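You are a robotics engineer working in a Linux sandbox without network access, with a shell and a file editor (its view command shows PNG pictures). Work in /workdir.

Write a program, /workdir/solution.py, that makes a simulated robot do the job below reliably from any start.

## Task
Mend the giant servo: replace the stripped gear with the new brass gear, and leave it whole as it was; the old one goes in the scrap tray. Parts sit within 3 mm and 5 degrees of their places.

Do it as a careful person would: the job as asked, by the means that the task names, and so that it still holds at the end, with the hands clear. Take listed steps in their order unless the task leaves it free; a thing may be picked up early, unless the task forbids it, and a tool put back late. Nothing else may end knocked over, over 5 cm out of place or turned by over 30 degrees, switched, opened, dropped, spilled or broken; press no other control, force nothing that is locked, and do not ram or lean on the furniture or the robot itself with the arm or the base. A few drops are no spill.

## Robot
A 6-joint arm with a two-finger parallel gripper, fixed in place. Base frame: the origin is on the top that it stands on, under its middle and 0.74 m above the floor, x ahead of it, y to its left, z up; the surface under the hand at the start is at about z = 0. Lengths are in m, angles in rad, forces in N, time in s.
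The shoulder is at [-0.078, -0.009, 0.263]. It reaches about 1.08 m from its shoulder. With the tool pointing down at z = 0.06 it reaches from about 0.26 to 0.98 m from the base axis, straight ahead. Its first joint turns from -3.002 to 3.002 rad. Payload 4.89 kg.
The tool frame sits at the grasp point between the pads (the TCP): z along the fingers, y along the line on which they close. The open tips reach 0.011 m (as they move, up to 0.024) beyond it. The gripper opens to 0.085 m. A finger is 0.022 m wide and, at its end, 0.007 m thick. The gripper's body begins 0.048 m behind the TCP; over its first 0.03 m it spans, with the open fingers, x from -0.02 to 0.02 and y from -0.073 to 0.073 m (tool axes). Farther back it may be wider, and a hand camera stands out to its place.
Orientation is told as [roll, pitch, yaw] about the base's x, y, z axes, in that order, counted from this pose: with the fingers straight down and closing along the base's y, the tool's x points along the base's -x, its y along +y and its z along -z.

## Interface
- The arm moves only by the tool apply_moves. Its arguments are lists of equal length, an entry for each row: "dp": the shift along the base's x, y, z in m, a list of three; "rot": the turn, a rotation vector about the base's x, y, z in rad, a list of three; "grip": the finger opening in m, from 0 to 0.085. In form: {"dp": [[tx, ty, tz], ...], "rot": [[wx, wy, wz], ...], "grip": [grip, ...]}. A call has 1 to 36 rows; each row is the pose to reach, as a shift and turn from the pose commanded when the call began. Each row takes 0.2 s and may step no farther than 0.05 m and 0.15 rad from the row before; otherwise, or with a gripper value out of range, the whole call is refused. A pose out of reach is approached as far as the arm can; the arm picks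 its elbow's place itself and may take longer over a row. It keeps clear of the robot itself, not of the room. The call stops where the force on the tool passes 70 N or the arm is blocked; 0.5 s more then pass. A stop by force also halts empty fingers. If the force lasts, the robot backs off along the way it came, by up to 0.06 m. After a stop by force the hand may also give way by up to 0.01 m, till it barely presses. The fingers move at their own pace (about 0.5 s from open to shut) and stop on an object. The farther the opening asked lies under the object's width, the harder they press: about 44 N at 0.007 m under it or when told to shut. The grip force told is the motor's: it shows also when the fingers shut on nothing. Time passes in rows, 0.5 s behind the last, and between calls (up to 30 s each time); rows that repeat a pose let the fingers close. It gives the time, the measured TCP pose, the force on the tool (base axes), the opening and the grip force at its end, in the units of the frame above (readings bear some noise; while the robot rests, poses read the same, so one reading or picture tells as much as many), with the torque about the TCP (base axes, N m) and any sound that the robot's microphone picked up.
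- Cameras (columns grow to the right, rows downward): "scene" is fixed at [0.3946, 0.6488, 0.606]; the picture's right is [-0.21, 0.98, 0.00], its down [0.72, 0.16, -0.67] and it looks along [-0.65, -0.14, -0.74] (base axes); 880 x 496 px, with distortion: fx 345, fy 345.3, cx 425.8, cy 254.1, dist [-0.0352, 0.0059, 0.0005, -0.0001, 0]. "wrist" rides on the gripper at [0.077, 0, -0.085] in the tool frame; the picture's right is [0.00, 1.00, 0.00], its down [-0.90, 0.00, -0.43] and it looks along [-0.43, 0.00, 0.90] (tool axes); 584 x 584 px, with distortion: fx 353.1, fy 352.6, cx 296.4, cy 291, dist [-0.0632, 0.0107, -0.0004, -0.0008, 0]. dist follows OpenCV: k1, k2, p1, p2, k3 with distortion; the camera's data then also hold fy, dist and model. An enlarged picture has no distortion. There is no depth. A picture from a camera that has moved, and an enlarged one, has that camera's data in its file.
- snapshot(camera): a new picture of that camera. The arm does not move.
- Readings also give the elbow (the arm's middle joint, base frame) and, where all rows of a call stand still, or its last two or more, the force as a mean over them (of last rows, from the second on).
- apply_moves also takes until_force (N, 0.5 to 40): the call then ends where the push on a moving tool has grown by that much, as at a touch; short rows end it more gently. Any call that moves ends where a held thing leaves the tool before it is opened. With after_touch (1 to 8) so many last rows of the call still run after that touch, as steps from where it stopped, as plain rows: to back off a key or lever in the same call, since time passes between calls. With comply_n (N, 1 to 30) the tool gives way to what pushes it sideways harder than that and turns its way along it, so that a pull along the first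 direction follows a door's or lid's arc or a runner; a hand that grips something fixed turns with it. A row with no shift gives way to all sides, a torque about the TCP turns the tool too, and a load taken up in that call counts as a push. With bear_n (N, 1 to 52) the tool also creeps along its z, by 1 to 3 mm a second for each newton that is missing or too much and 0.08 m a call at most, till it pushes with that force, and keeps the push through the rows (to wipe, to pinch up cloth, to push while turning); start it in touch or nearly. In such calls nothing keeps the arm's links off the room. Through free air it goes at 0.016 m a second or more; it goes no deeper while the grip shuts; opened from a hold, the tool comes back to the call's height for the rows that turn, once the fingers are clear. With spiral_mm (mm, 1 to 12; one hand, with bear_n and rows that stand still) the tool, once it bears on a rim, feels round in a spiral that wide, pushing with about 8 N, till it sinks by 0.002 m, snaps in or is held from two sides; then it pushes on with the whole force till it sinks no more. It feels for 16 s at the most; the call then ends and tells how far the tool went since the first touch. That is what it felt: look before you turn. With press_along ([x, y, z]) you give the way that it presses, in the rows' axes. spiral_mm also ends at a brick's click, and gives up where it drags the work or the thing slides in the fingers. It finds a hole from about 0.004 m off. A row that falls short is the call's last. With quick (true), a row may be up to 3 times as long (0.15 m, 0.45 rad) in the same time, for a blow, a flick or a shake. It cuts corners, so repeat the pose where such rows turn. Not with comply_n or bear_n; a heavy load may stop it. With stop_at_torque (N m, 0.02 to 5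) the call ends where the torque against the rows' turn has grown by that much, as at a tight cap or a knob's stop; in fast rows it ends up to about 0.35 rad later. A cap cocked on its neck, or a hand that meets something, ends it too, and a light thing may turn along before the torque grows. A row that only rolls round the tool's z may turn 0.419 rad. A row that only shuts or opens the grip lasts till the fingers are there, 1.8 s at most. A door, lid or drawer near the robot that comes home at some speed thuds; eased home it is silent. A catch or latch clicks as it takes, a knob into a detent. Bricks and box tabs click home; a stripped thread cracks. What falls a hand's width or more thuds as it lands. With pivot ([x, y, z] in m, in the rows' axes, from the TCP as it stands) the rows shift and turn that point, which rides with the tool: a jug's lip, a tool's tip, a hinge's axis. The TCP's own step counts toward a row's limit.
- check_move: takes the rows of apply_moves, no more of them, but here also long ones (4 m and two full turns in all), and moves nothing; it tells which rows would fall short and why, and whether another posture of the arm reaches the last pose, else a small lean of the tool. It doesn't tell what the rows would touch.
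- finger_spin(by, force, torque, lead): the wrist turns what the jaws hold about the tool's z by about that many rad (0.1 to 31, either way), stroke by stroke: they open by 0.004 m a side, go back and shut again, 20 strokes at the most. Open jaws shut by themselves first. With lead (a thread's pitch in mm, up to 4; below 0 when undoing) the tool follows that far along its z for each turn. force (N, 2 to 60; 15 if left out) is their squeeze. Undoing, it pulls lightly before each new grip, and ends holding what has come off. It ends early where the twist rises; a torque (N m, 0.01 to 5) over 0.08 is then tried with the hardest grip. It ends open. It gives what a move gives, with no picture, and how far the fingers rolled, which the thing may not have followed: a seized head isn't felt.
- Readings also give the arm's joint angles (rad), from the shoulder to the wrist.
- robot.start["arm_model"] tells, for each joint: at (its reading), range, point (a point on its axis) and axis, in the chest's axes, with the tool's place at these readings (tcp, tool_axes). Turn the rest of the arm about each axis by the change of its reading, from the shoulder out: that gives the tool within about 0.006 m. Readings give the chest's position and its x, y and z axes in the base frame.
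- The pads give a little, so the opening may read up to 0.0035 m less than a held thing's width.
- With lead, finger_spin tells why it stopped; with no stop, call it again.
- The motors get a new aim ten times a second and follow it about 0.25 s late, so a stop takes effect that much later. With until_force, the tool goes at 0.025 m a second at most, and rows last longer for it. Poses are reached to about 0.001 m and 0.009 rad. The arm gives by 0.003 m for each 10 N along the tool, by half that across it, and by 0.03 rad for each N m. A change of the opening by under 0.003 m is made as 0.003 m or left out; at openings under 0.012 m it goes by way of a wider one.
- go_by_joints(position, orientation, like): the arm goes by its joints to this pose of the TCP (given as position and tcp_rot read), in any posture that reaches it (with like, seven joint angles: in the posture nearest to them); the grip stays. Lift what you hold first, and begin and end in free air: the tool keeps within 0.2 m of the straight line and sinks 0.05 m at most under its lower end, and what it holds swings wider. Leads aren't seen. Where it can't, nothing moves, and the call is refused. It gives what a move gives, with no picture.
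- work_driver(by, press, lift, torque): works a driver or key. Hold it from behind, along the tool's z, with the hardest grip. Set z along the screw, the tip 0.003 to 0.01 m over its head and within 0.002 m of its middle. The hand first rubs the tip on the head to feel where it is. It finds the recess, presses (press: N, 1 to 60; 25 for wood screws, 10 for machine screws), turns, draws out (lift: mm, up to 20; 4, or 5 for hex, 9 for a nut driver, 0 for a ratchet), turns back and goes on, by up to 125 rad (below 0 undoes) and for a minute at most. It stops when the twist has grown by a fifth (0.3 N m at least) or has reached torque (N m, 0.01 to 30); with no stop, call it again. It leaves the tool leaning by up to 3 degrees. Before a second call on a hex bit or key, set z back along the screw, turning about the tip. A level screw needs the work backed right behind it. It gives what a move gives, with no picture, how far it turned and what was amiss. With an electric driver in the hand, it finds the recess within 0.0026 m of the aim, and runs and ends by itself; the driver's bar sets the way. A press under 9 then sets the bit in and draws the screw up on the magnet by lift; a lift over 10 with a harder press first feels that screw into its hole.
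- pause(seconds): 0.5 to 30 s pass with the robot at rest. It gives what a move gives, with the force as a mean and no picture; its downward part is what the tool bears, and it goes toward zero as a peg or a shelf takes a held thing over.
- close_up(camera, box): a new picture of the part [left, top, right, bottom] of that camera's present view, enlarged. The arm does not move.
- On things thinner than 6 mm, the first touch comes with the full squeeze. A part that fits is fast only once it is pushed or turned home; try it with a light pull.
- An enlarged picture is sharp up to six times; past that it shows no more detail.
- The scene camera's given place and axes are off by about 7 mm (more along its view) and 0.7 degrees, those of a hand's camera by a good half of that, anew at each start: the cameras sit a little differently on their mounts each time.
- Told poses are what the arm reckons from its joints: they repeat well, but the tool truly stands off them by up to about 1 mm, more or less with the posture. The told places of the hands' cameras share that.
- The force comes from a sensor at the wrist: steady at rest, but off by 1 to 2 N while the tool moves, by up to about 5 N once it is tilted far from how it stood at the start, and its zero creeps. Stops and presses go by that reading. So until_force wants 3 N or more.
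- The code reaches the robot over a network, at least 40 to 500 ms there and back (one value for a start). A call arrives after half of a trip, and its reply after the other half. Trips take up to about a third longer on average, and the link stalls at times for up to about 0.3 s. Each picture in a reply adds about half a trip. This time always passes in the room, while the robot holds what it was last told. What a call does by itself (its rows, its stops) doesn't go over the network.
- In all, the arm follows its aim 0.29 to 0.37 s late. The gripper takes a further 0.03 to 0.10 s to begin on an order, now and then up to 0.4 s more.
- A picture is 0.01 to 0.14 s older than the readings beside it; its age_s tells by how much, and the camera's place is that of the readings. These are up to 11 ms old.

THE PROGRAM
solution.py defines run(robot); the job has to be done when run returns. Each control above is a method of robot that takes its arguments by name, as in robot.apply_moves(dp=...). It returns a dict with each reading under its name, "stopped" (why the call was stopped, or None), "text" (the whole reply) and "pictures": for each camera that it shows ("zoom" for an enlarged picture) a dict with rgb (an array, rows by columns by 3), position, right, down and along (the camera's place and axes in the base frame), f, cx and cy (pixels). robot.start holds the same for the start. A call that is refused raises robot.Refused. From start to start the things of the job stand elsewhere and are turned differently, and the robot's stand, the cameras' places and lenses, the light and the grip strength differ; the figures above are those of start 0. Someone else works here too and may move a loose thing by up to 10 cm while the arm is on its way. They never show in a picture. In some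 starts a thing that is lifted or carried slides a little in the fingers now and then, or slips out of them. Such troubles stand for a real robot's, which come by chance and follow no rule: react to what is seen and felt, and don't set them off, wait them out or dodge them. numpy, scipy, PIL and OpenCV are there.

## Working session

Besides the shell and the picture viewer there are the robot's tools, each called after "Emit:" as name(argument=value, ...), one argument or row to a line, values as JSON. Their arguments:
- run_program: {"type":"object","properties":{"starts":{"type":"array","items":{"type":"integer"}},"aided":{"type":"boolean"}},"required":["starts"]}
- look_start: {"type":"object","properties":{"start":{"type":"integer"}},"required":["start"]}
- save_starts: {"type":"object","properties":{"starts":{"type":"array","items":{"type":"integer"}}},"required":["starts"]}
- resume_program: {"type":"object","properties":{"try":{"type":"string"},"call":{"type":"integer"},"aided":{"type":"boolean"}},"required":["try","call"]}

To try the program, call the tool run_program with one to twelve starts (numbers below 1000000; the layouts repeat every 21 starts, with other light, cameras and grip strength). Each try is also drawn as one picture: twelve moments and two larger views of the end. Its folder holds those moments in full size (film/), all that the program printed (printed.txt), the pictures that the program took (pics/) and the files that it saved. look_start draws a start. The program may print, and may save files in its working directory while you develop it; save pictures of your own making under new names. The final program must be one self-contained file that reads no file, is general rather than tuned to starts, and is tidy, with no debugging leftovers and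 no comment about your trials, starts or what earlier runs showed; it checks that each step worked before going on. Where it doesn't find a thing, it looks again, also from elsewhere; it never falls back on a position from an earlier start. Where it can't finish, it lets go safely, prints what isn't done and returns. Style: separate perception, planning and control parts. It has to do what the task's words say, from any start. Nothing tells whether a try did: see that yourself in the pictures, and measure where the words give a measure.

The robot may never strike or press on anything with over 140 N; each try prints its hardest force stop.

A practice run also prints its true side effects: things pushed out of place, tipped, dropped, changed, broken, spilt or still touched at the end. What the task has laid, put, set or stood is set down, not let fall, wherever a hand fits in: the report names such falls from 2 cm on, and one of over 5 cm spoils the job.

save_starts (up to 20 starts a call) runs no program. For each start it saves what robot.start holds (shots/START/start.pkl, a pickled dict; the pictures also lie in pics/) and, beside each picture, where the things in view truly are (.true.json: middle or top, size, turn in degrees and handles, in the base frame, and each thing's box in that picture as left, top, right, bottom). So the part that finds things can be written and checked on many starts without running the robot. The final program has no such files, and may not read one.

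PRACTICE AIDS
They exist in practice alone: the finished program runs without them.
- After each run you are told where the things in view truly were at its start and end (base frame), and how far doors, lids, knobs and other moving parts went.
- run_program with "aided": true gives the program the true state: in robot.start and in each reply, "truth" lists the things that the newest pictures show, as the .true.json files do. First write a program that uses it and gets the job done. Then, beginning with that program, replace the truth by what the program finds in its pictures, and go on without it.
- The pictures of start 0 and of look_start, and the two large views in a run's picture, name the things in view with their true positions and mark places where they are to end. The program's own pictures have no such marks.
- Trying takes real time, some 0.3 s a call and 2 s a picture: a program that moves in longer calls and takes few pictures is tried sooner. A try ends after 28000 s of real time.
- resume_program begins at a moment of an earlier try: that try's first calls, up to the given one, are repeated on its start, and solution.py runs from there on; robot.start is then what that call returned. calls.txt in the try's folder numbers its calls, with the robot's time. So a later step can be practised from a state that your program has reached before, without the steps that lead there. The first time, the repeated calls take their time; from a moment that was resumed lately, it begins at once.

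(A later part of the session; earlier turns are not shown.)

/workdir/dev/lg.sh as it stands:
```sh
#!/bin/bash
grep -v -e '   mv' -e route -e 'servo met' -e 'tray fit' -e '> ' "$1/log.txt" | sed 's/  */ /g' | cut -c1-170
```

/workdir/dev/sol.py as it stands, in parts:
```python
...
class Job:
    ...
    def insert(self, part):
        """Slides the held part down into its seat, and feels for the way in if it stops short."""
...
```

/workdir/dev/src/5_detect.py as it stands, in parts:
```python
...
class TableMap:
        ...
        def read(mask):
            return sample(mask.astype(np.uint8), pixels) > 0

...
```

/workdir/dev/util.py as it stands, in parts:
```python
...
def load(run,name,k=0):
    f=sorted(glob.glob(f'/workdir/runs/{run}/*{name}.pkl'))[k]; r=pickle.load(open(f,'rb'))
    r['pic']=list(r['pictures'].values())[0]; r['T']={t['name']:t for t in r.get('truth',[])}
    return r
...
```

```bash
cd /workdir; for s in 10 16; do echo "=== $s"; dev/lg.sh runs/024_start$s | grep -v 'met 0\.[012]' | tail -22; ls runs/024_start$s | grep -e map -e wide.jpg | tail -8; done; ls runs/024_start10/film | head -20
```

```text
=== 10
 28.9 cal 5 met 0.82 mount [ 1.62 -1.07 1.95] lean [ 0. -0.34 0. ] servo [ 693.39 -570.62 -60.08] -89.7 off [ 0.39 -0.62 -0.08]
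 28.9 = choose_grip (0, 0, 0.032) 0.0s
 33.5 rest 8 horn disc met 0.80 r 0.008 shift [-0.16 0.03 -0.11] err [-0.03 -0.02 -0.51] yaw 0.9 tilt 0.1/0 0.2s
 41.9 = choose_spot (array([ -20.63, -109.88, -0. ]), 0, 'pitch', 0, 'tilt', 0) 0.0s
 50.5 held 10 horn disc met 0.64 shift [0.04 0.16 0.03] turn -1.2 tilt 0.2 err [ 0.02 -0.17 -0.14] yaw -0.3 tilt 0.2/0 0.1s
 59.0 rest 11 horn disc met 0.81 r 0.008 shift [ 0.17 0.01 -0.18] err [ 0.52 -0.22 -0.72] yaw -0.4 tilt 0.1/0 0.2s
 59.0 = choose_grip (0, 0, 0.0378) 0.0s
 63.5 rest 12 gear cover met 0.85 r 0.008 shift [0.12 0.13 0.25] err [-0.11 0.12 0.55] yaw 0.3 tilt 0.1/0 0.7s
 73.9 = choose_spot (array([-120.63, -109.31, 0. ]), 0, 'pitch', 0, 'tilt', 0) 0.0s
 82.4 held 14 gear cover met 0.87 shift [-0.09 0.16 -0.06] turn 0.1 tilt 0.1 err [0.16 0.02 0.61] yaw 0.4 tilt 0.1/0 0.4s
 91.1 rest 15 gear cover met 0.89 r 0.008 shift [0.14 0.25 0.17] err [-0.08 0.43 0.48] yaw 0.4 tilt 0.0/0 0.7s
 91.1 = choose_grip (0, 0, 0.0254) 0.0s
 96.1 rest 16 output gear met 0.75 r 0.008 shift [-0.27 0.04 0. ] err [-0.01 -0.14 -0.25] yaw 0.3 tilt 0.1/0 0.7s
 106.0 = choose_spot (array([-120.17, -29.31, 0. ]), 0, 'pitch', 0, 'tilt', 0) 0.0s
 111.5 SHORT time_s: 111.5 ; position: [0.6633, -0.4502, 0.0747] ; tcp_rot: [-0.007, -0.004, -1.564] ; force: [-0.2, 0.2, 0.3] ; mean force: [-0.23, 0.15, 0.33] ; torque:
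 111.5 INJECT output gear row 0 of 3 fast [-120.59 -29.4 134.78]
 111.5 TROUBLE the output gear slipped out of the fingers [([0.886, -0.454, -0.047], 50)] [ 663.3 -450.2 74.7]
1555.5 TROUBLE the output gear is not to be seen [([0.886, -0.454, -0.047], 50)] [ 743. -610.7 100.6]
017_map.jpg
017_wide.jpg
018_map.jpg
018_wide.jpg
076_map.jpg
076_wide.jpg
125_map.jpg
125_wide.jpg
=== 16
1525.2 CHECK would fall short: row 5, 6, 7 (row 5: the arm would meet the robot's body; short by 0.011 m and 0.087 rad; no clear posture reaches the last pose from
1525.2 CHECK would fall short: row 5, 6 (row 5: the arm would meet the robot's body; short by 0.056 m and 0.349 rad; no clear posture reaches the last pose from he
1525.2 CHECK would fall short: row 6, 7, 8 (row 6: the arm would meet the robot's body; short by 0.029 m and 0.244 rad; no clear posture reaches the last pose from
1525.2 CHECK would fall short: row 4, 5 (row 4: the arm would meet the robot's body; short by 0.04 m and 0.192 rad; no clear posture reaches the last pose from her
1525.2 CHECK would fall short: row 7, 8, 9 (row 7: the arm would meet the robot's body; short by 0.041 m and 0.436 rad; no clear posture reaches the last pose from
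1525.2 CHECK would fall short: row 4, 5 (row 4: the arm would meet the robot's body; short by 0.039 m and 0.122 rad; no clear posture reaches the last pose from he
1525.2 CHECK would fall short: row 7, 8, 9, 10 (row 7: the arm would meet the robot's body; short by 0.013 m and 0.157 rad; no clear posture reaches the last pose 
1525.2 CHECK would fall short: row 5, 6, 7 (row 5: the arm would meet the robot's body; short by 0.014 m and 0.105 rad; no clear posture reaches the last pose from
1525.2 CHECK would fall short: row 5, 6 (row 5: the arm would meet the robot's body; short by 0.064 m and 0.349 rad; no clear posture reaches the last pose from he
1525.2 CHECK would fall short: row 6, 7, 8 (row 6: the arm would meet the robot's body; short by 0.033 m and 0.262 rad; no clear posture reaches the last pose from
1525.2 CHECK would fall short: row 4, 5 (row 4: the arm would meet the robot's body; short by 0.044 m and 0.192 rad; no clear posture reaches the last pose from he
1525.2 CHECK would fall short: row 7, 8, 9 (row 7: the arm would meet the robot's body; short by 0.047 m and 0.436 rad; no clear posture reaches the last pose from
1525.2 CHECK would fall short: row 4, 5 (row 4: the arm would meet the robot's body; short by 0.044 m and 0.122 rad; no clear posture reaches the last pose from he
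1525.2 CHECK would fall short: row 7, 8, 9, 10 (row 7: the arm would meet the robot's body; short by 0.015 m and 0.175 rad; no clear posture reaches the last pose 
1525.2 CHECK would fall short: row 5, 6, 7 (row 5: the arm would meet the robot's body; short by 0.005 m and 0.035 rad; no clear posture reaches the last pose from
1525.2 CHECK would fall short: row 5, 6 (row 5: the arm would meet the robot's body; short by 0.049 m and 0.314 rad; no clear posture reaches the last pose from he
1525.2 CHECK would fall short: row 6, 7, 8 (row 6: the arm would meet the robot's body; short by 0.023 m and 0.209 rad; no clear posture reaches the last pose from
1525.2 CHECK would fall short: row 4, 5 (row 4: the arm would meet the robot's body; short by 0.033 m and 0.157 rad; no clear posture reaches the last pose from he
1525.2 CHECK would fall short: row 7, 8, 9 (row 7: the arm would meet the robot's body; short by 0.035 m and 0.367 rad; no clear posture reaches the last pose from
1525.2 CHECK would fall short: row 4, 5 (row 4: the arm would meet the robot's body; short by 0.031 m and 0.105 rad; no clear posture reaches the last pose from he
1525.2 CHECK would fall short: row 7, 8, 9, 10 (row 7: the arm would meet the robot's body; short by 0.007 m and 0.087 rad; no clear posture reaches the last pose 
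1599.5 TROUBLE the output gear is not to be seen [([0.015, -0.377, 0.011], 126)] [ 289.7 -601.2 159.3]
086_map.jpg
086_wide.jpg
087_map.jpg
087_wide.jpg
127_map.jpg
127_wide.jpg
167_map.jpg
167_wide.jpg
00_0s.png
01_38s.png
02_88s.png
03_125s.png
04_207s.png
05_306s.png
06_530s.png
07_745s.png
08_947s.png
09_1115s.png
10_1386s.png
11_1571s.png
```

```bash
cd /workdir; cat dev/mont.py; python3 dev/mont.py /tmp/a.png 3 520 runs/024_start10/018_map.jpg runs/024_start10/076_map.jpg runs/024_start10/125_map.jpg runs/024_start10/018_wide.jpg runs/024_start10/076_wide.jpg runs/024_start10/125_wide.jpg; python3 dev/mont.py /tmp/b.png 3 520 runs/024_start16/087_map.jpg runs/024_start16/127_map.jpg runs/024_start16/167_map.jpg runs/024_start16/087_wide.jpg runs/024_start16/127_wide.jpg runs/024_start16/167_wide.jpg; dev/lg.sh runs/024_start16 | grep -e INJECT -e TROUBLE -e cal; dev/lg.sh runs/024_start10 | grep fallen | head -70 | cut -c1-110
```

```text
import sys,cv2,numpy as np
out=sys.argv[1]; cols=int(sys.argv[2]); sz=int(sys.argv[3]); fs=sys.argv[4:]
ims=[]
for f in fs:
    im=cv2.imread(f); k=sz/max(im.shape[:2]); im=cv2.resize(im,None,fx=k,fy=k,interpolation=cv2.INTER_AREA if k<1 else cv2.INTER_CUBIC)
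    cv2.putText(im,'/'.join(f.split('/')[-3:])[-34:],(4,14),0,0.45,(0,255,255),1)
    ims.append(im)
H=max(i.shape[0] for i in ims); W=max(i.shape[1] for i in ims)
ims=[cv2.copyMakeBorder(i,0,H-i.shape[0],0,W-i.shape[1],0) for i in ims]
while len(ims)%cols: ims.append(np.zeros_like(ims[0]))
cv2.imwrite(out,np.vstack([np.hstack(ims[i:i+cols]) for i in range(0,len(ims),cols)]))
 32.1 cal 5 met 0.80 mount [-3.17 3.84 -3.94] lean [ 0.03 -0.25 0. ] servo [ 256.88 -478.46 -0.21] -44.1 off [-0.12 0.54 -0.21]
 49.0 TROUBLE the horn disc slipped out of the fingers [([0.232, -0.368, 0.007], 174)] [ 306.7 -378.9 113.2]
 123.5 INJECT output gear row 1 of 6 fast [-86.83 -19.11 134.41]
 123.5 TROUBLE the output gear slipped out of the fingers [([0.035, -0.609, 0.013], 51)] [ 181.2 -431.8 134.2]
 385.7 INJECT output gear row 1 of 8 slow [ 22.74 0.11 114.81]
 385.7 TROUBLE the output gear slipped out of the fingers [([0.324, -0.466, 0.013], 53)] [ 273.3 -494.2 114.6]
 443.5 INJECT output gear row 16 of 21 fast [ 9.73 -134.26 135.31]
 443.5 TROUBLE the output gear slipped out of the fingers [([0.22, -0.537, 0.013], 50)] [ 170.5 -581.7 135.1]
 501.0 INJECT output gear row 11 of 19 fast [ -21.69 -118.05 135.31]
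 501.0 TROUBLE the output gear slipped out of the fingers [([0.301, -0.63, 0.011], 126)] [ 159.2 -548.2 135.1]
 632.5 INJECT output gear row 0 of 9 fast [-123.3 -60.8 135.41]
 632.5 TROUBLE the output gear slipped out of the fingers [([0.015, -0.377, 0.011], 126)] [ 126. -436.4 135.2]
1599.5 TROUBLE the output gear is not to be seen [([0.015, -0.377, 0.011], 126)] [ 289.7 -601.2 159.3]
 129.2 fallen 21 output gear met 0.22 at [23. 0. 52.] r 0.008 err [ 135.11 -193.47 62.17] yaw 3.6 tilt 112.4/5
 154.2 fallen 24 output gear met 0.26 at [ 0. -0. 52.] r 0.045 err [ 68.26 -195.1 52.81] yaw -4.6 tilt 111.7/5
 182.5 fallen 27 output gear met 0.18 at [163.43 82.01 4. ] r 0.05 err [252.58 -84.54 2.49] yaw 4.0 tilt 70.7/
 210.5 fallen 30 output gear met 0.09 at [32.56 61.01 0. ] r 0.03 err [ 146.34 -141.85 1.37] yaw 0.5 tilt 1.2/
 237.9 fallen 33 output gear met 0.13 at [-120.48 -29.39 0. ] r 0.045 err [ 46.2 -200.21 -2.6 ] yaw -5.2 tilt 
 267.5 fallen 36 output gear met 0.00 at [-120.94 -109.39 0. ] r 0.045 err [ 22.6 -299.26 -2.15] yaw 3.1 tilt 
 293.6 fallen 39 output gear met 0.07 at [-40.48 -29.85 0. ] r 0.045 err [ 61.39 -231.94 0.33] yaw 0.3 tilt 0.
 319.9 fallen 42 output gear met 0.05 at [ -40.94 -109.85 -0. ] r 0.045 err [ 83.01 -301.86 0.4 ] yaw -2.7 til
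 348.3 fallen 45 output gear met 0.00 at [-200.94 -108.93 0. ] r 0.045 err [ -46.15 -298.68 -3.55] yaw -0.4 ti
 376.0 fallen 48 output gear met 0.10 at [-40.02 50.15 0. ] r 0.045 err [ 62.47 -164.85 1.26] yaw -4.8 tilt 0.
 402.3 fallen 51 output gear met 0.05 at [ 39.52 -30.31 -0. ] r 0.045 err [ 165.62 -232.52 -0.87] yaw -3.9 til
 431.6 fallen 54 output gear met 0.02 at [-280.48 -28.48 0. ] r 0.045 err [-110.87 -213.46 -2.09] yaw 3.8 tilt
 459.1 fallen 57 output gear met 0.14 at [-119.56 130.6 0. ] r 0.045 err [ -0.19 -10.07 -0.08] yaw 1.7 tilt 81
 486.7 fallen 60 output gear met 0.06 at [ 39.06 -110.31 -0. ] r 0.045 err [ 106.87 -279.54 8.03] yaw -1.8 til
 518.7 fallen 63 output gear met 0.01 at [-280.94 -108.47 0. ] r 0.045 err [-163.72 -309.52 1.7 ] yaw 2.4 tilt
 543.7 fallen 66 output gear met 0.09 at [39.98 49.69 -0. ] r 0.045 err [ 149.76 -142.45 1.11] yaw 5.2 tilt 2.
 573.5 fallen 69 output gear met 0.02 at [-280.02 51.52 0. ] r 0.045 err [-142.76 -125. -3.93] yaw -3.5 tilt 1
 608.8 fallen 72 output gear met 0.01 at [-281.39 -188.47 0. ] r 0.045 err [-143.86 -429.71 1.7 ] yaw -3.6 til
 640.0 fallen 75 output gear met 0.01 at [-279.56 131.52 0. ] r 0.045 err [-168.94 -108.19 3.07] yaw -3.7 tilt
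 670.4 fallen 79 output gear met 0.11 at [-18.48 -83.9 -0. ] r 0.03 err [ 93.43 -302.26 0.63] yaw 4.7 tilt 106
 696.1 fallen 82 output gear met 0.21 at [23. 0. 52.] r 0.008 err [ 134.89 -193.4 63.52] yaw 0.4 tilt 112.6/50
 721.0 fallen 85 output gear met 0.21 at [ 0. -0. 52.] r 0.045 err [ 96.45 -162.61 34.35] yaw -4.6 tilt 98.6/5
 748.6 fallen 88 output gear met 0.17 at [172.59 81.51 3.98] r 0.05 err [ 329.61 -117.85 -1.22] yaw -0.1 tilt 
 776.9 fallen 91 output gear met 0.12 at [37.42 62.79 0. ] r 0.03 err [ 147.38 -138.66 -1.73] yaw 2.6 tilt 1.6
 803.2 fallen 94 output gear met 0.12 at [133.39 119.53 -0. ] r 0.03 err [ 234.31 -103.59 1.68] yaw 4.9 tilt 6
 830.0 fallen 97 output gear met 0.14 at [-120.48 -29.39 0. ] r 0.045 err [ 45.18 -196.66 -1.65] yaw -2.6 tilt
 856.6 fallen 100 output gear met 0.00 at [-120.94 -109.39 0. ] r 0.045 err [ 23.21 -301.83 -4.2 ] yaw -3.2 ti
 882.0 fallen 103 output gear met 0.08 at [-40.48 -29.85 0. ] r 0.045 err [ 61.53 -231.36 0.07] yaw 0.2 tilt 1
 907.8 fallen 106 output gear met 0.09 at [ -40.94 -109.85 -0. ] r 0.045 err [ 92.78 -304.22 0.08] yaw -2.4 ti
 934.9 fallen 109 output gear met 0.00 at [-200.94 -108.93 0. ] r 0.045 err [ -45.91 -297.45 -4.89] yaw -1.5 t
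 960.7 fallen 112 output gear met 0.09 at [-40.02 50.15 0. ] r 0.045 err [ 62.32 -165.42 0.34] yaw -4.9 tilt 1
 987.5 fallen 115 output gear met 0.06 at [ 39.52 -30.31 -0. ] r 0.045 err [ 165.1 -233.06 1.72] yaw 3.1 tilt 
1013.1 fallen 118 output gear met 0.12 at [-119.56 130.6 0. ] r 0.045 err [-0.5 -8.7 -3.03] yaw 4.8 tilt 79.1/
1040.5 fallen 121 output gear met 0.06 at [ 39.06 -110.31 -0. ] r 0.045 err [ 112. -280.26 -2.42] yaw 1.5 tilt
1068.0 fallen 124 output gear met 0.10 at [39.98 49.69 -0. ] r 0.045 err [ 149.87 -141.81 -1.86] yaw -1.4 tilt
1096.5 fallen 128 output gear met 0.11 at [-27.01 -85.63 -0. ] r 0.03 err [ 93.43 -302.74 0.52] yaw 4.2 tilt 1
1123.5 fallen 131 output gear met 0.22 at [23. 0. 52.] r 0.008 err [ 134.78 -193.51 63.41] yaw 2.7 tilt 112.5/
1149.0 fallen 134 output gear met 0.23 at [ 0. -0. 52.] r 0.045 err [ 68.98 -197.67 44.81] yaw 2.4 tilt 113.5/
1176.0 fallen 137 output gear met 0.16 at [166.46 79.12 4. ] r 0.05 err [ 289.69 -164.71 9.17] yaw 4.0 tilt 75
1204.7 fallen 140 output gear met 0.00 at [31.09 59.21 0. ] r 0.03 err [ 119.3 -160.87 9.03] yaw 0.9 tilt 61.6
1232.4 fallen 143 output gear met 0.13 at [132.4 119.4 -0. ] r 0.03 err [ 232.47 -105.84 3.31] yaw -1.6 tilt 6
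1259.7 fallen 146 output gear met 0.15 at [-120.48 -29.39 0. ] r 0.045 err [ 46.69 -197.87 -3.53] yaw 4.9 tilt
1287.6 fallen 149 output gear met 0.00 at [-120.94 -109.39 0. ] r 0.045 err [ 23.18 -301.26 -4.47] yaw 1.4 til
1313.4 fallen 152 output gear met 0.13 at [-120.02 50.61 0. ] r 0.045 err [ 44.64 -178.32 0.67] yaw -4.0 tilt 
1340.8 fallen 155 output gear met 0.15 at [-40.48 -29.85 0. ] r 0.045 err [ 63.01 -190.13 1.61] yaw 0.8 tilt 5
1366.8 fallen 158 output gear met 0.09 at [ -40.94 -109.85 -0. ] r 0.045 err [ 91.72 -303.89 -0.13] yaw -1.0 t
1394.2 fallen 161 output gear met 0.00 at [-200.94 -108.93 0. ] r 0.045 err [ -45.35 -298.18 -6.6 ] yaw 0.3 ti
1421.1 fallen 164 output gear met 0.10 at [-40.02 50.15 0. ] r 0.045 err [ 62.69 -164.66 1.67] yaw -4.8 tilt 1
1447.9 fallen 167 output gear met 0.06 at [ 39.52 -30.31 -0. ] r 0.045 err [ 165.29 -232.85 1.92] yaw 3.1 tilt
1473.6 fallen 170 output gear met 0.07 at [-121.4 -189.39 -0. ] r 0.045 err [ -9.36 -335.42 5.42] yaw -1.8 til
1500.6 fallen 173 output gear met 0.13 at [-119.56 130.6 0. ] r 0.045 err [ 0.45 -10.6 -0.95] yaw -0.2 tilt 86
1528.0 fallen 176 output gear met 0.07 at [ 39.06 -110.31 -0. ] r 0.045 err [ 106.86 -277.53 -2.48] yaw 4.3 ti
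1555.5 fallen 179 output gear met 0.10 at [39.98 49.69 -0. ] r 0.045 err [ 149.3 -144.71 2.86] yaw -1.4 tilt 1
```

View /tmp/a.png

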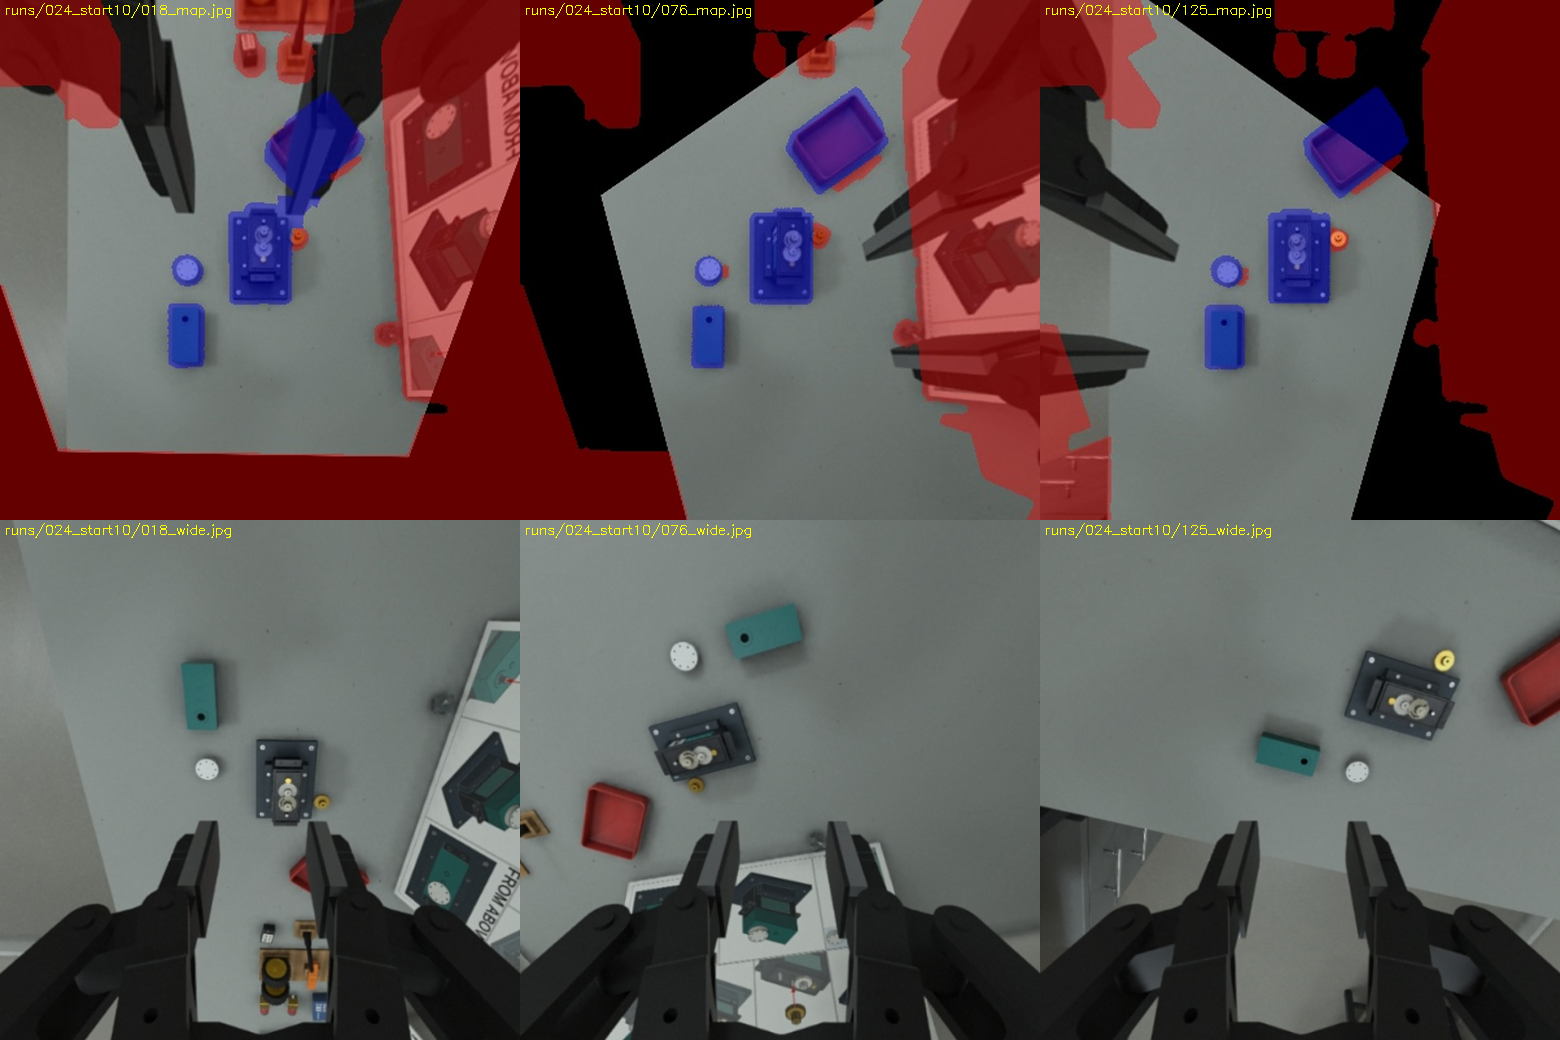

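View /tmp/b.png

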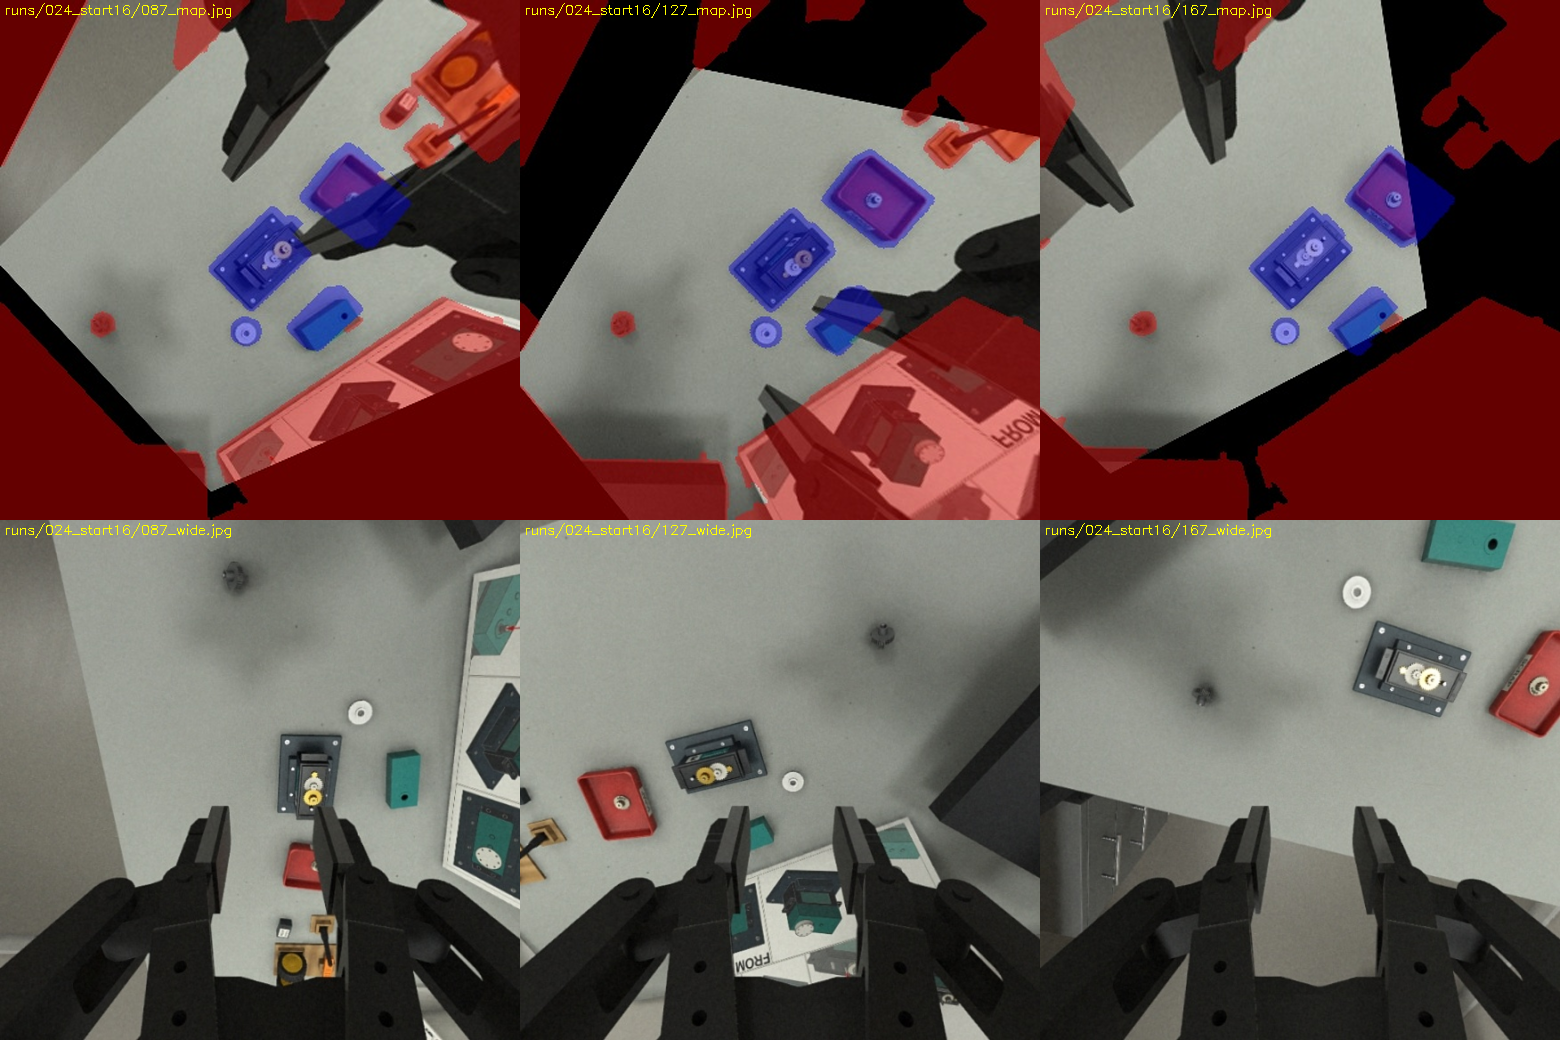

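```bash
cd /workdir; awk '$1>632 && $1<720' runs/024_start16/log.txt | cut -c1-260 | sed 's/  */ /g' | head -50; python3 - <<'E'
import pickle,numpy as np
s=pickle.load(open('/workdir/shots/0/start.pkl','rb'))
print(s['arm_model'])
E
```

```text
 632.5 mv 1 [0. 0. 0.] {} p [0.126, -0.4364, 0.1352] F [0.1, -0.9, -0.1] gap 0.0137 []
 632.5 INJECT output gear row 0 of 9 fast [-123.3 -60.8 135.41]
 632.5 TROUBLE the output gear slipped out of the fingers [([0.015, -0.377, 0.011], 126)] [ 126. -436.4 135.2]
 633.5 mv 1 [0. 0. 0.] {} p [0.1259, -0.4365, 0.1352] F [-0.5, -1.0, 0.2] gap 0.0355 []
 635.6 > search output gear
 635.6 = route 135 330 0.0s
 637.7 mv 7 [ 4.08 -3.95 194.59] {} p [0.1299, -0.4401, 0.3294] F [-0.3, -0.7, -0.3] gap 0.0355 []
 637.7 tray fit 0.68 [ 1.83 6.58 -11.21] 0.3s
 637.7 = route 330 212 0.0s
 641.6 mv 13 [ 143.33 -54.1 -118. ] {} p [0.2734, -0.4947, 0.2116] F [-0.4, -0.6, -0.1] gap 0.0355 []
 641.6 = route 212 212 0.0s
 645.0 mv 13 [0. 0. 0.] {} p [0.2734, -0.4946, 0.2113] F [-0.9, -0.6, 0.7] gap 0.0355 []
 645.0 = route 212 212 0.0s
 648.3 mv 12 [0. 0. 0.] {} p [0.2734, -0.4946, 0.2111] F [-0.1, -0.6, 0.4] gap 0.0355 []
 648.3 fallen 90 output gear met 0.14 at [23. 0. 52.] r 0.008 err [265.05 89.93 53.78] yaw -5.2 tilt 0.7/126 11.6s
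 648.3 = route 212 212 0.0s
 665.1 mv 22 [-16.53 16. 0. ] {} p [0.2566, -0.4782, 0.2114] F [-0.3, -0.8, 0.8] gap 0.0355 []
 665.1 = route 212 212 0.0s
 668.6 mv 13 [0. 0. 0.] {} p [0.2567, -0.478, 0.211] F [-0.3, -0.8, 0.4] gap 0.0355 []
 668.6 = route 212 212 0.0s
 671.8 mv 12 [0. 0. 0.] {} p [0.2569, -0.4781, 0.2111] F [-0.6, -1.0, 0.7] gap 0.0355 []
 671.8 fallen 93 output gear met 0.23 at [-0. 0. 52.] r 0.045 err [196.85 95.7 57.42] yaw 1.7 tilt 53.1/126 13.7s
 671.8 = route 212 164 0.0s
 690.9 mv 22 [135.94 -93.1 -48. ] {} p [0.3928, -0.5722, 0.1626] F [-0.3, -0.6, 0.4] gap 0.0355 []
 690.9 = route 164 164 0.0s
 694.3 mv 13 [0. 0. 0.] {} p [0.3928, -0.5723, 0.1631] F [-0.9, -0.5, -0.2] gap 0.0355 []
 694.3 = route 164 164 0.0s
 697.6 mv 12 [0. 0. 0.] {} p [0.3926, -0.5719, 0.1629] F [-0.3, -0.9, 0.1] gap 0.0355 []
 697.6 fallen 96 output gear met 0.21 at [162.43 27.64 4. ] r 0.05 err [444. 112.39 3.39] yaw 1.3 tilt 70.8/126 12.6s
 697.6 CHECK would fall short: row 7 (row 7: the arm would meet the robot's body; short by 0.062 m and 0.384 rad; no clear posture reaches the last pose from here;
 697.6 CHECK would fall short: row 6 (row 6: the arm would meet the robot's body; short by 0.061 m and 0.297 rad; no clear posture reaches the last pose from here;
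 697.6 CHECK would fall short: row 8 (row 8: the arm would meet the robot's body; short by 0.062 m and 0.454 rad; no clear posture reaches the last pose from here;
 697.6 CHECK would fall short: row 6 (row 6: the arm would meet the robot's body; short by 0.061 m and 0.227 rad; no clear posture reaches the last pose from here;
 697.6 CHECK would fall short: row 8, 9 (row 8: joint 6 at its end (1 is at the shoulder); short by 0.024 m and 2.443 rad; no clear posture reaches the last pose f
 697.6 CHECK would fall short: row 6 (row 6: the arm would meet the robot's body; short by 0.061 m and 0.157 rad; no clear posture reaches the last pose from here;
 697.6 CHECK would fall short: row 8, 9, 10 (row 8: joint 6 at its end (1 is at the shoulder); short by 0.02 m and 2.304 rad; no clear posture reaches the last pos
 697.6 CHECK would fall short: row 7 (row 7: the arm would meet the robot's body; short by 0.065 m and 0.401 rad; no clear posture reaches the last pose from here;
 697.6 CHECK would fall short: row 6 (row 6: the arm would meet the robot's body; short by 0.065 m and 0.314 rad; no clear posture reaches the last pose from here;
 697.6 CHECK would fall short: row 7, 8 (row 7: the arm would meet the robot's body; short by 0.004 m and 0.035 rad; no clear posture reaches the last pose from he
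 697.6 CHECK would fall short: row 6 (row 6: the arm would meet the robot's body; short by 0.064 m and 0.244 rad; no clear posture reaches the last pose from here;
 697.6 CHECK would fall short: row 8, 9 (row 8: joint 6 at its end (1 is at the shoulder); short by 0.024 m and 2.443 rad; no clear posture reaches the last pose f
 697.6 CHECK would fall short: row 6 (row 6: the arm would meet the robot's body; short by 0.064 m and 0.157 rad; no clear posture reaches the last pose from here;
 697.6 CHECK would fall short: row 8, 9, 10 (row 8: joint 6 at its end (1 is at the shoulder); short by 0.02 m and 2.304 rad; no clear posture reaches the last pos
 697.6 CHECK would fall short: row 7 (row 7: the arm would meet the robot's body; short by 0.069 m and 0.419 rad; no clear posture reaches the last pose from here;
 697.6 CHECK would fall short: row 6 (row 6: the arm would meet the robot's body; short by 0.069 m and 0.332 rad; no clear posture reaches the last pose from here;
 697.6 CHECK would fall short: row 7, 8 (row 7: the arm would meet the robot's body; short by 0.007 m and 0.052 rad; no clear posture reaches the last pose from he
 697.6 CHECK would fall short: row 6 (row 6: the arm would meet the robot's body; short by 0.068 m and 0.244 rad; no clear posture reaches the last pose from here;
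 697.6 CHECK would fall short: row 8, 9 (row 8: joint 6 at its end (1 is at the shoulder); short by 0.024 m and 2.443 rad; no clear posture reaches the last pose f
 697.6 CHECK would fall short: row 6 (row 6: the arm would meet the robot's body; short by 0.068 m and 0.175 rad; no clear posture reaches the last pose from here;
 697.6 CHECK would fall short: row 8, 9, 10 (row 8: joint 6 at its end (1 is at the shoulder); short by 0.02 m and 2.304 rad; no clear posture reaches the last pos
{'at': [1.63537, 0.05917, 0.0, 1.69262, 1.75249, 1.56521, 1.63729], 'range': [[-2.96706, 2.96706], [-1.65806, 1.95477], [0.0, 0.0], [0.03491, 2.86234], [-1.15192, 4.76475], [-2.96706, 2.96706], [-3.05433, 3.05433]], 'point': [[0.06, 0.0, 0.0], [-0.0777, -0.0089, 0.0], [-0.0777, -0.0089, 0.0], [0.0514, 0.0246, 0.4243], [0.0265, 0.4094, 0.3537], [-0.1002, 0.4012, 0.3537], [-0.1072, 0.5011, 0.2538]], 'axis': [[0.0, 0.0, 1.0], [-0.9979, -0.0645, 0.0], [0.0, 0.0, 0.0], [-0.9979, -0.0645, 0.0], [0.9979, 0.0645, 0.0], [0.0645, -0.9979, -0.0007], [-0.0056, 0.0003, -1.0]], 'slides': [False, False, False, False, False, False, False], 'tcp': [-0.108, 0.5011, 0.1118], 'tool_axes': [[-1.0, 0.002, 0.0056], [0.002, 1.0, 0.0003], [-0.0056, 0.0003, -1.0]]}
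```

```bash
cd /workdir; ls runs/024_start16 | grep -v -e fal -e rest -e held -e map -e wide -e cal; ls runs/024_start16/film; python3 dev/mont.py /tmp/a.png 2 800 runs/024_start16/film/00* runs/024_start16/film/11*
```

```text
film
film.png
log.txt
pics
printed.txt
solution.py
00_0s.png
01_42s.png
02_98s.png
03_152s.png
04_233s.png
05_327s.png
06_529s.png
07_737s.png
08_939s.png
09_1100s.png
10_1380s.png
11_1615s.png
```

View /tmp/a.png

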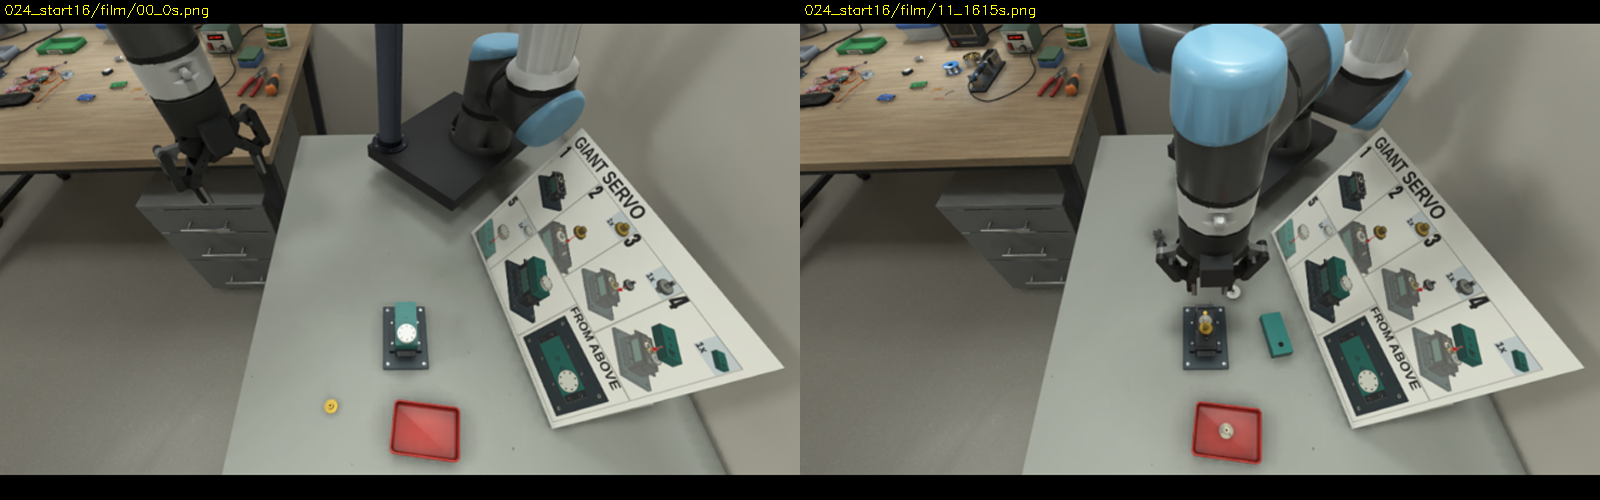

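```bash
cd /workdir/dev; cat toss.py; cat ed.py; python3 - <<'E'
import sys; sys.path.insert(0,'/workdir/dev')
from ed import *
import os; os.chdir('/workdir/dev')
print(open('ed.py').read()[:50])
E
```

```text
# ---- toss every part (practice only)
_RNG=np.random.default_rng()
def _views(job,part):
    look=job.look
    look.survey(job._at,SURVEY_HEIGHT)
    c,tr=_true(part); loc=job.bench.servo.inverse()(c)*1e3
    _log('LANDED',part.name,loc,'tilt',tr['tilt'])
    if np.linalg.norm(loc)>330: return
    for h,o in ((0.33,0),(0.16,-1.3),(0.16,1.3),(0.16,0)):
        try: look.travel(job.planner.view(c,h,job.arm.gap,None,job.planner.heading+o))
        except Trouble: continue
        v=look.eye.close(c+_RNG.normal(0,0.003,3),1.3*part.radius+(0.045 if h>0.3 else 0.03))
        _S['pkl']=True
        _save('data',v,[],part=part.name,bodies=[(p.name,q.p,q.R) for p,q in job.bench.places.items()],tray=(job.bench.tray.p,job.bench.tray.R) if job.bench.tray else None)
        _S['pkl']=False
def run(robot):
    rob=_Rob(robot); job=Job(rob); _S['job']=job; _S['pkl']=False
    try:
        job.look.find_servo(); arm=job.arm
        for part in (HORN,COVER,OUTPUT_GEAR,OLD_GEAR,NEW_GEAR):
            try:
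                job.pick(part,job.look.locate(part))
                spot,tool=job.planner.choose_spot(arm.load)
                if _RNG.random()<0.25 and part not in (HORN,): spot=job.bench.servo((_RNG.uniform(-0.06,-0.02),_RNG.choice([-1,1])*_RNG.uniform(0.0,0.035),0))
                top=Pose(spot+UP*0.2,tool.R); job.look.travel(top)
                for _ in range(200):
                    a=_RNG.uniform(0,2*np.pi); ang=_RNG.uniform(50,100)*DEG
                    g=Pose(spot+UP*_RNG.uniform(0.14,0.2),turn(np.array([np.cos(a),np.sin(a),0])*ang)@tool.R)
                    way=arm.kinematics.way(top,g,0.05,0.3)
                    if arm.kinematics.reaches(*way) and all(job.planner.clearance(t,0.06,arm.load)>0.02 for t in way) and all(job.bench.map.clearance(np.array([t((0,0,-0.3))]))>0.1 for t in way) and g((0,0,-0.3))[2]>job.bench.table+0.2: break
                else: g=top
                arm.move(g,rest=2); arm.release(min(0.085,part.opening+0.02)); arm.wait(2); arm.move(top)
                job._at=spot; _views(job,part)
            except Trouble as t:
                _log('TROUBLE',t); arm.release(0.085); job.back_off(t)
    except Exception: _tb.print_exc(file=_LOG); _LOG.flush(); print(_tb.format_exc()[-900:])
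    print('t',_S['t'],'pics',_N[0],'cpu %.0f'%_time.process_time())
def sub(f,a,b):
    f='/workdir/dev/src/'+f if '/' not in f else f
    s=open(f).read(); assert s.count(a)==1,(f,a[:60],s.count(a)); open(f,'w').write(s.replace(a,b))
def between(f,a,b,new):
    f='/workdir/dev/src/'+f
    s=open(f).read(); assert s.count(a)==1,(f,a,s.count(a)); i=s.index(a); j=s.index(b,i+1) if b else len(s); open(f,'w').write(s[:i]+new+s[j:])
def sub(f,a,b):
    f='/workdir/dev/src/'+f if '/'
```

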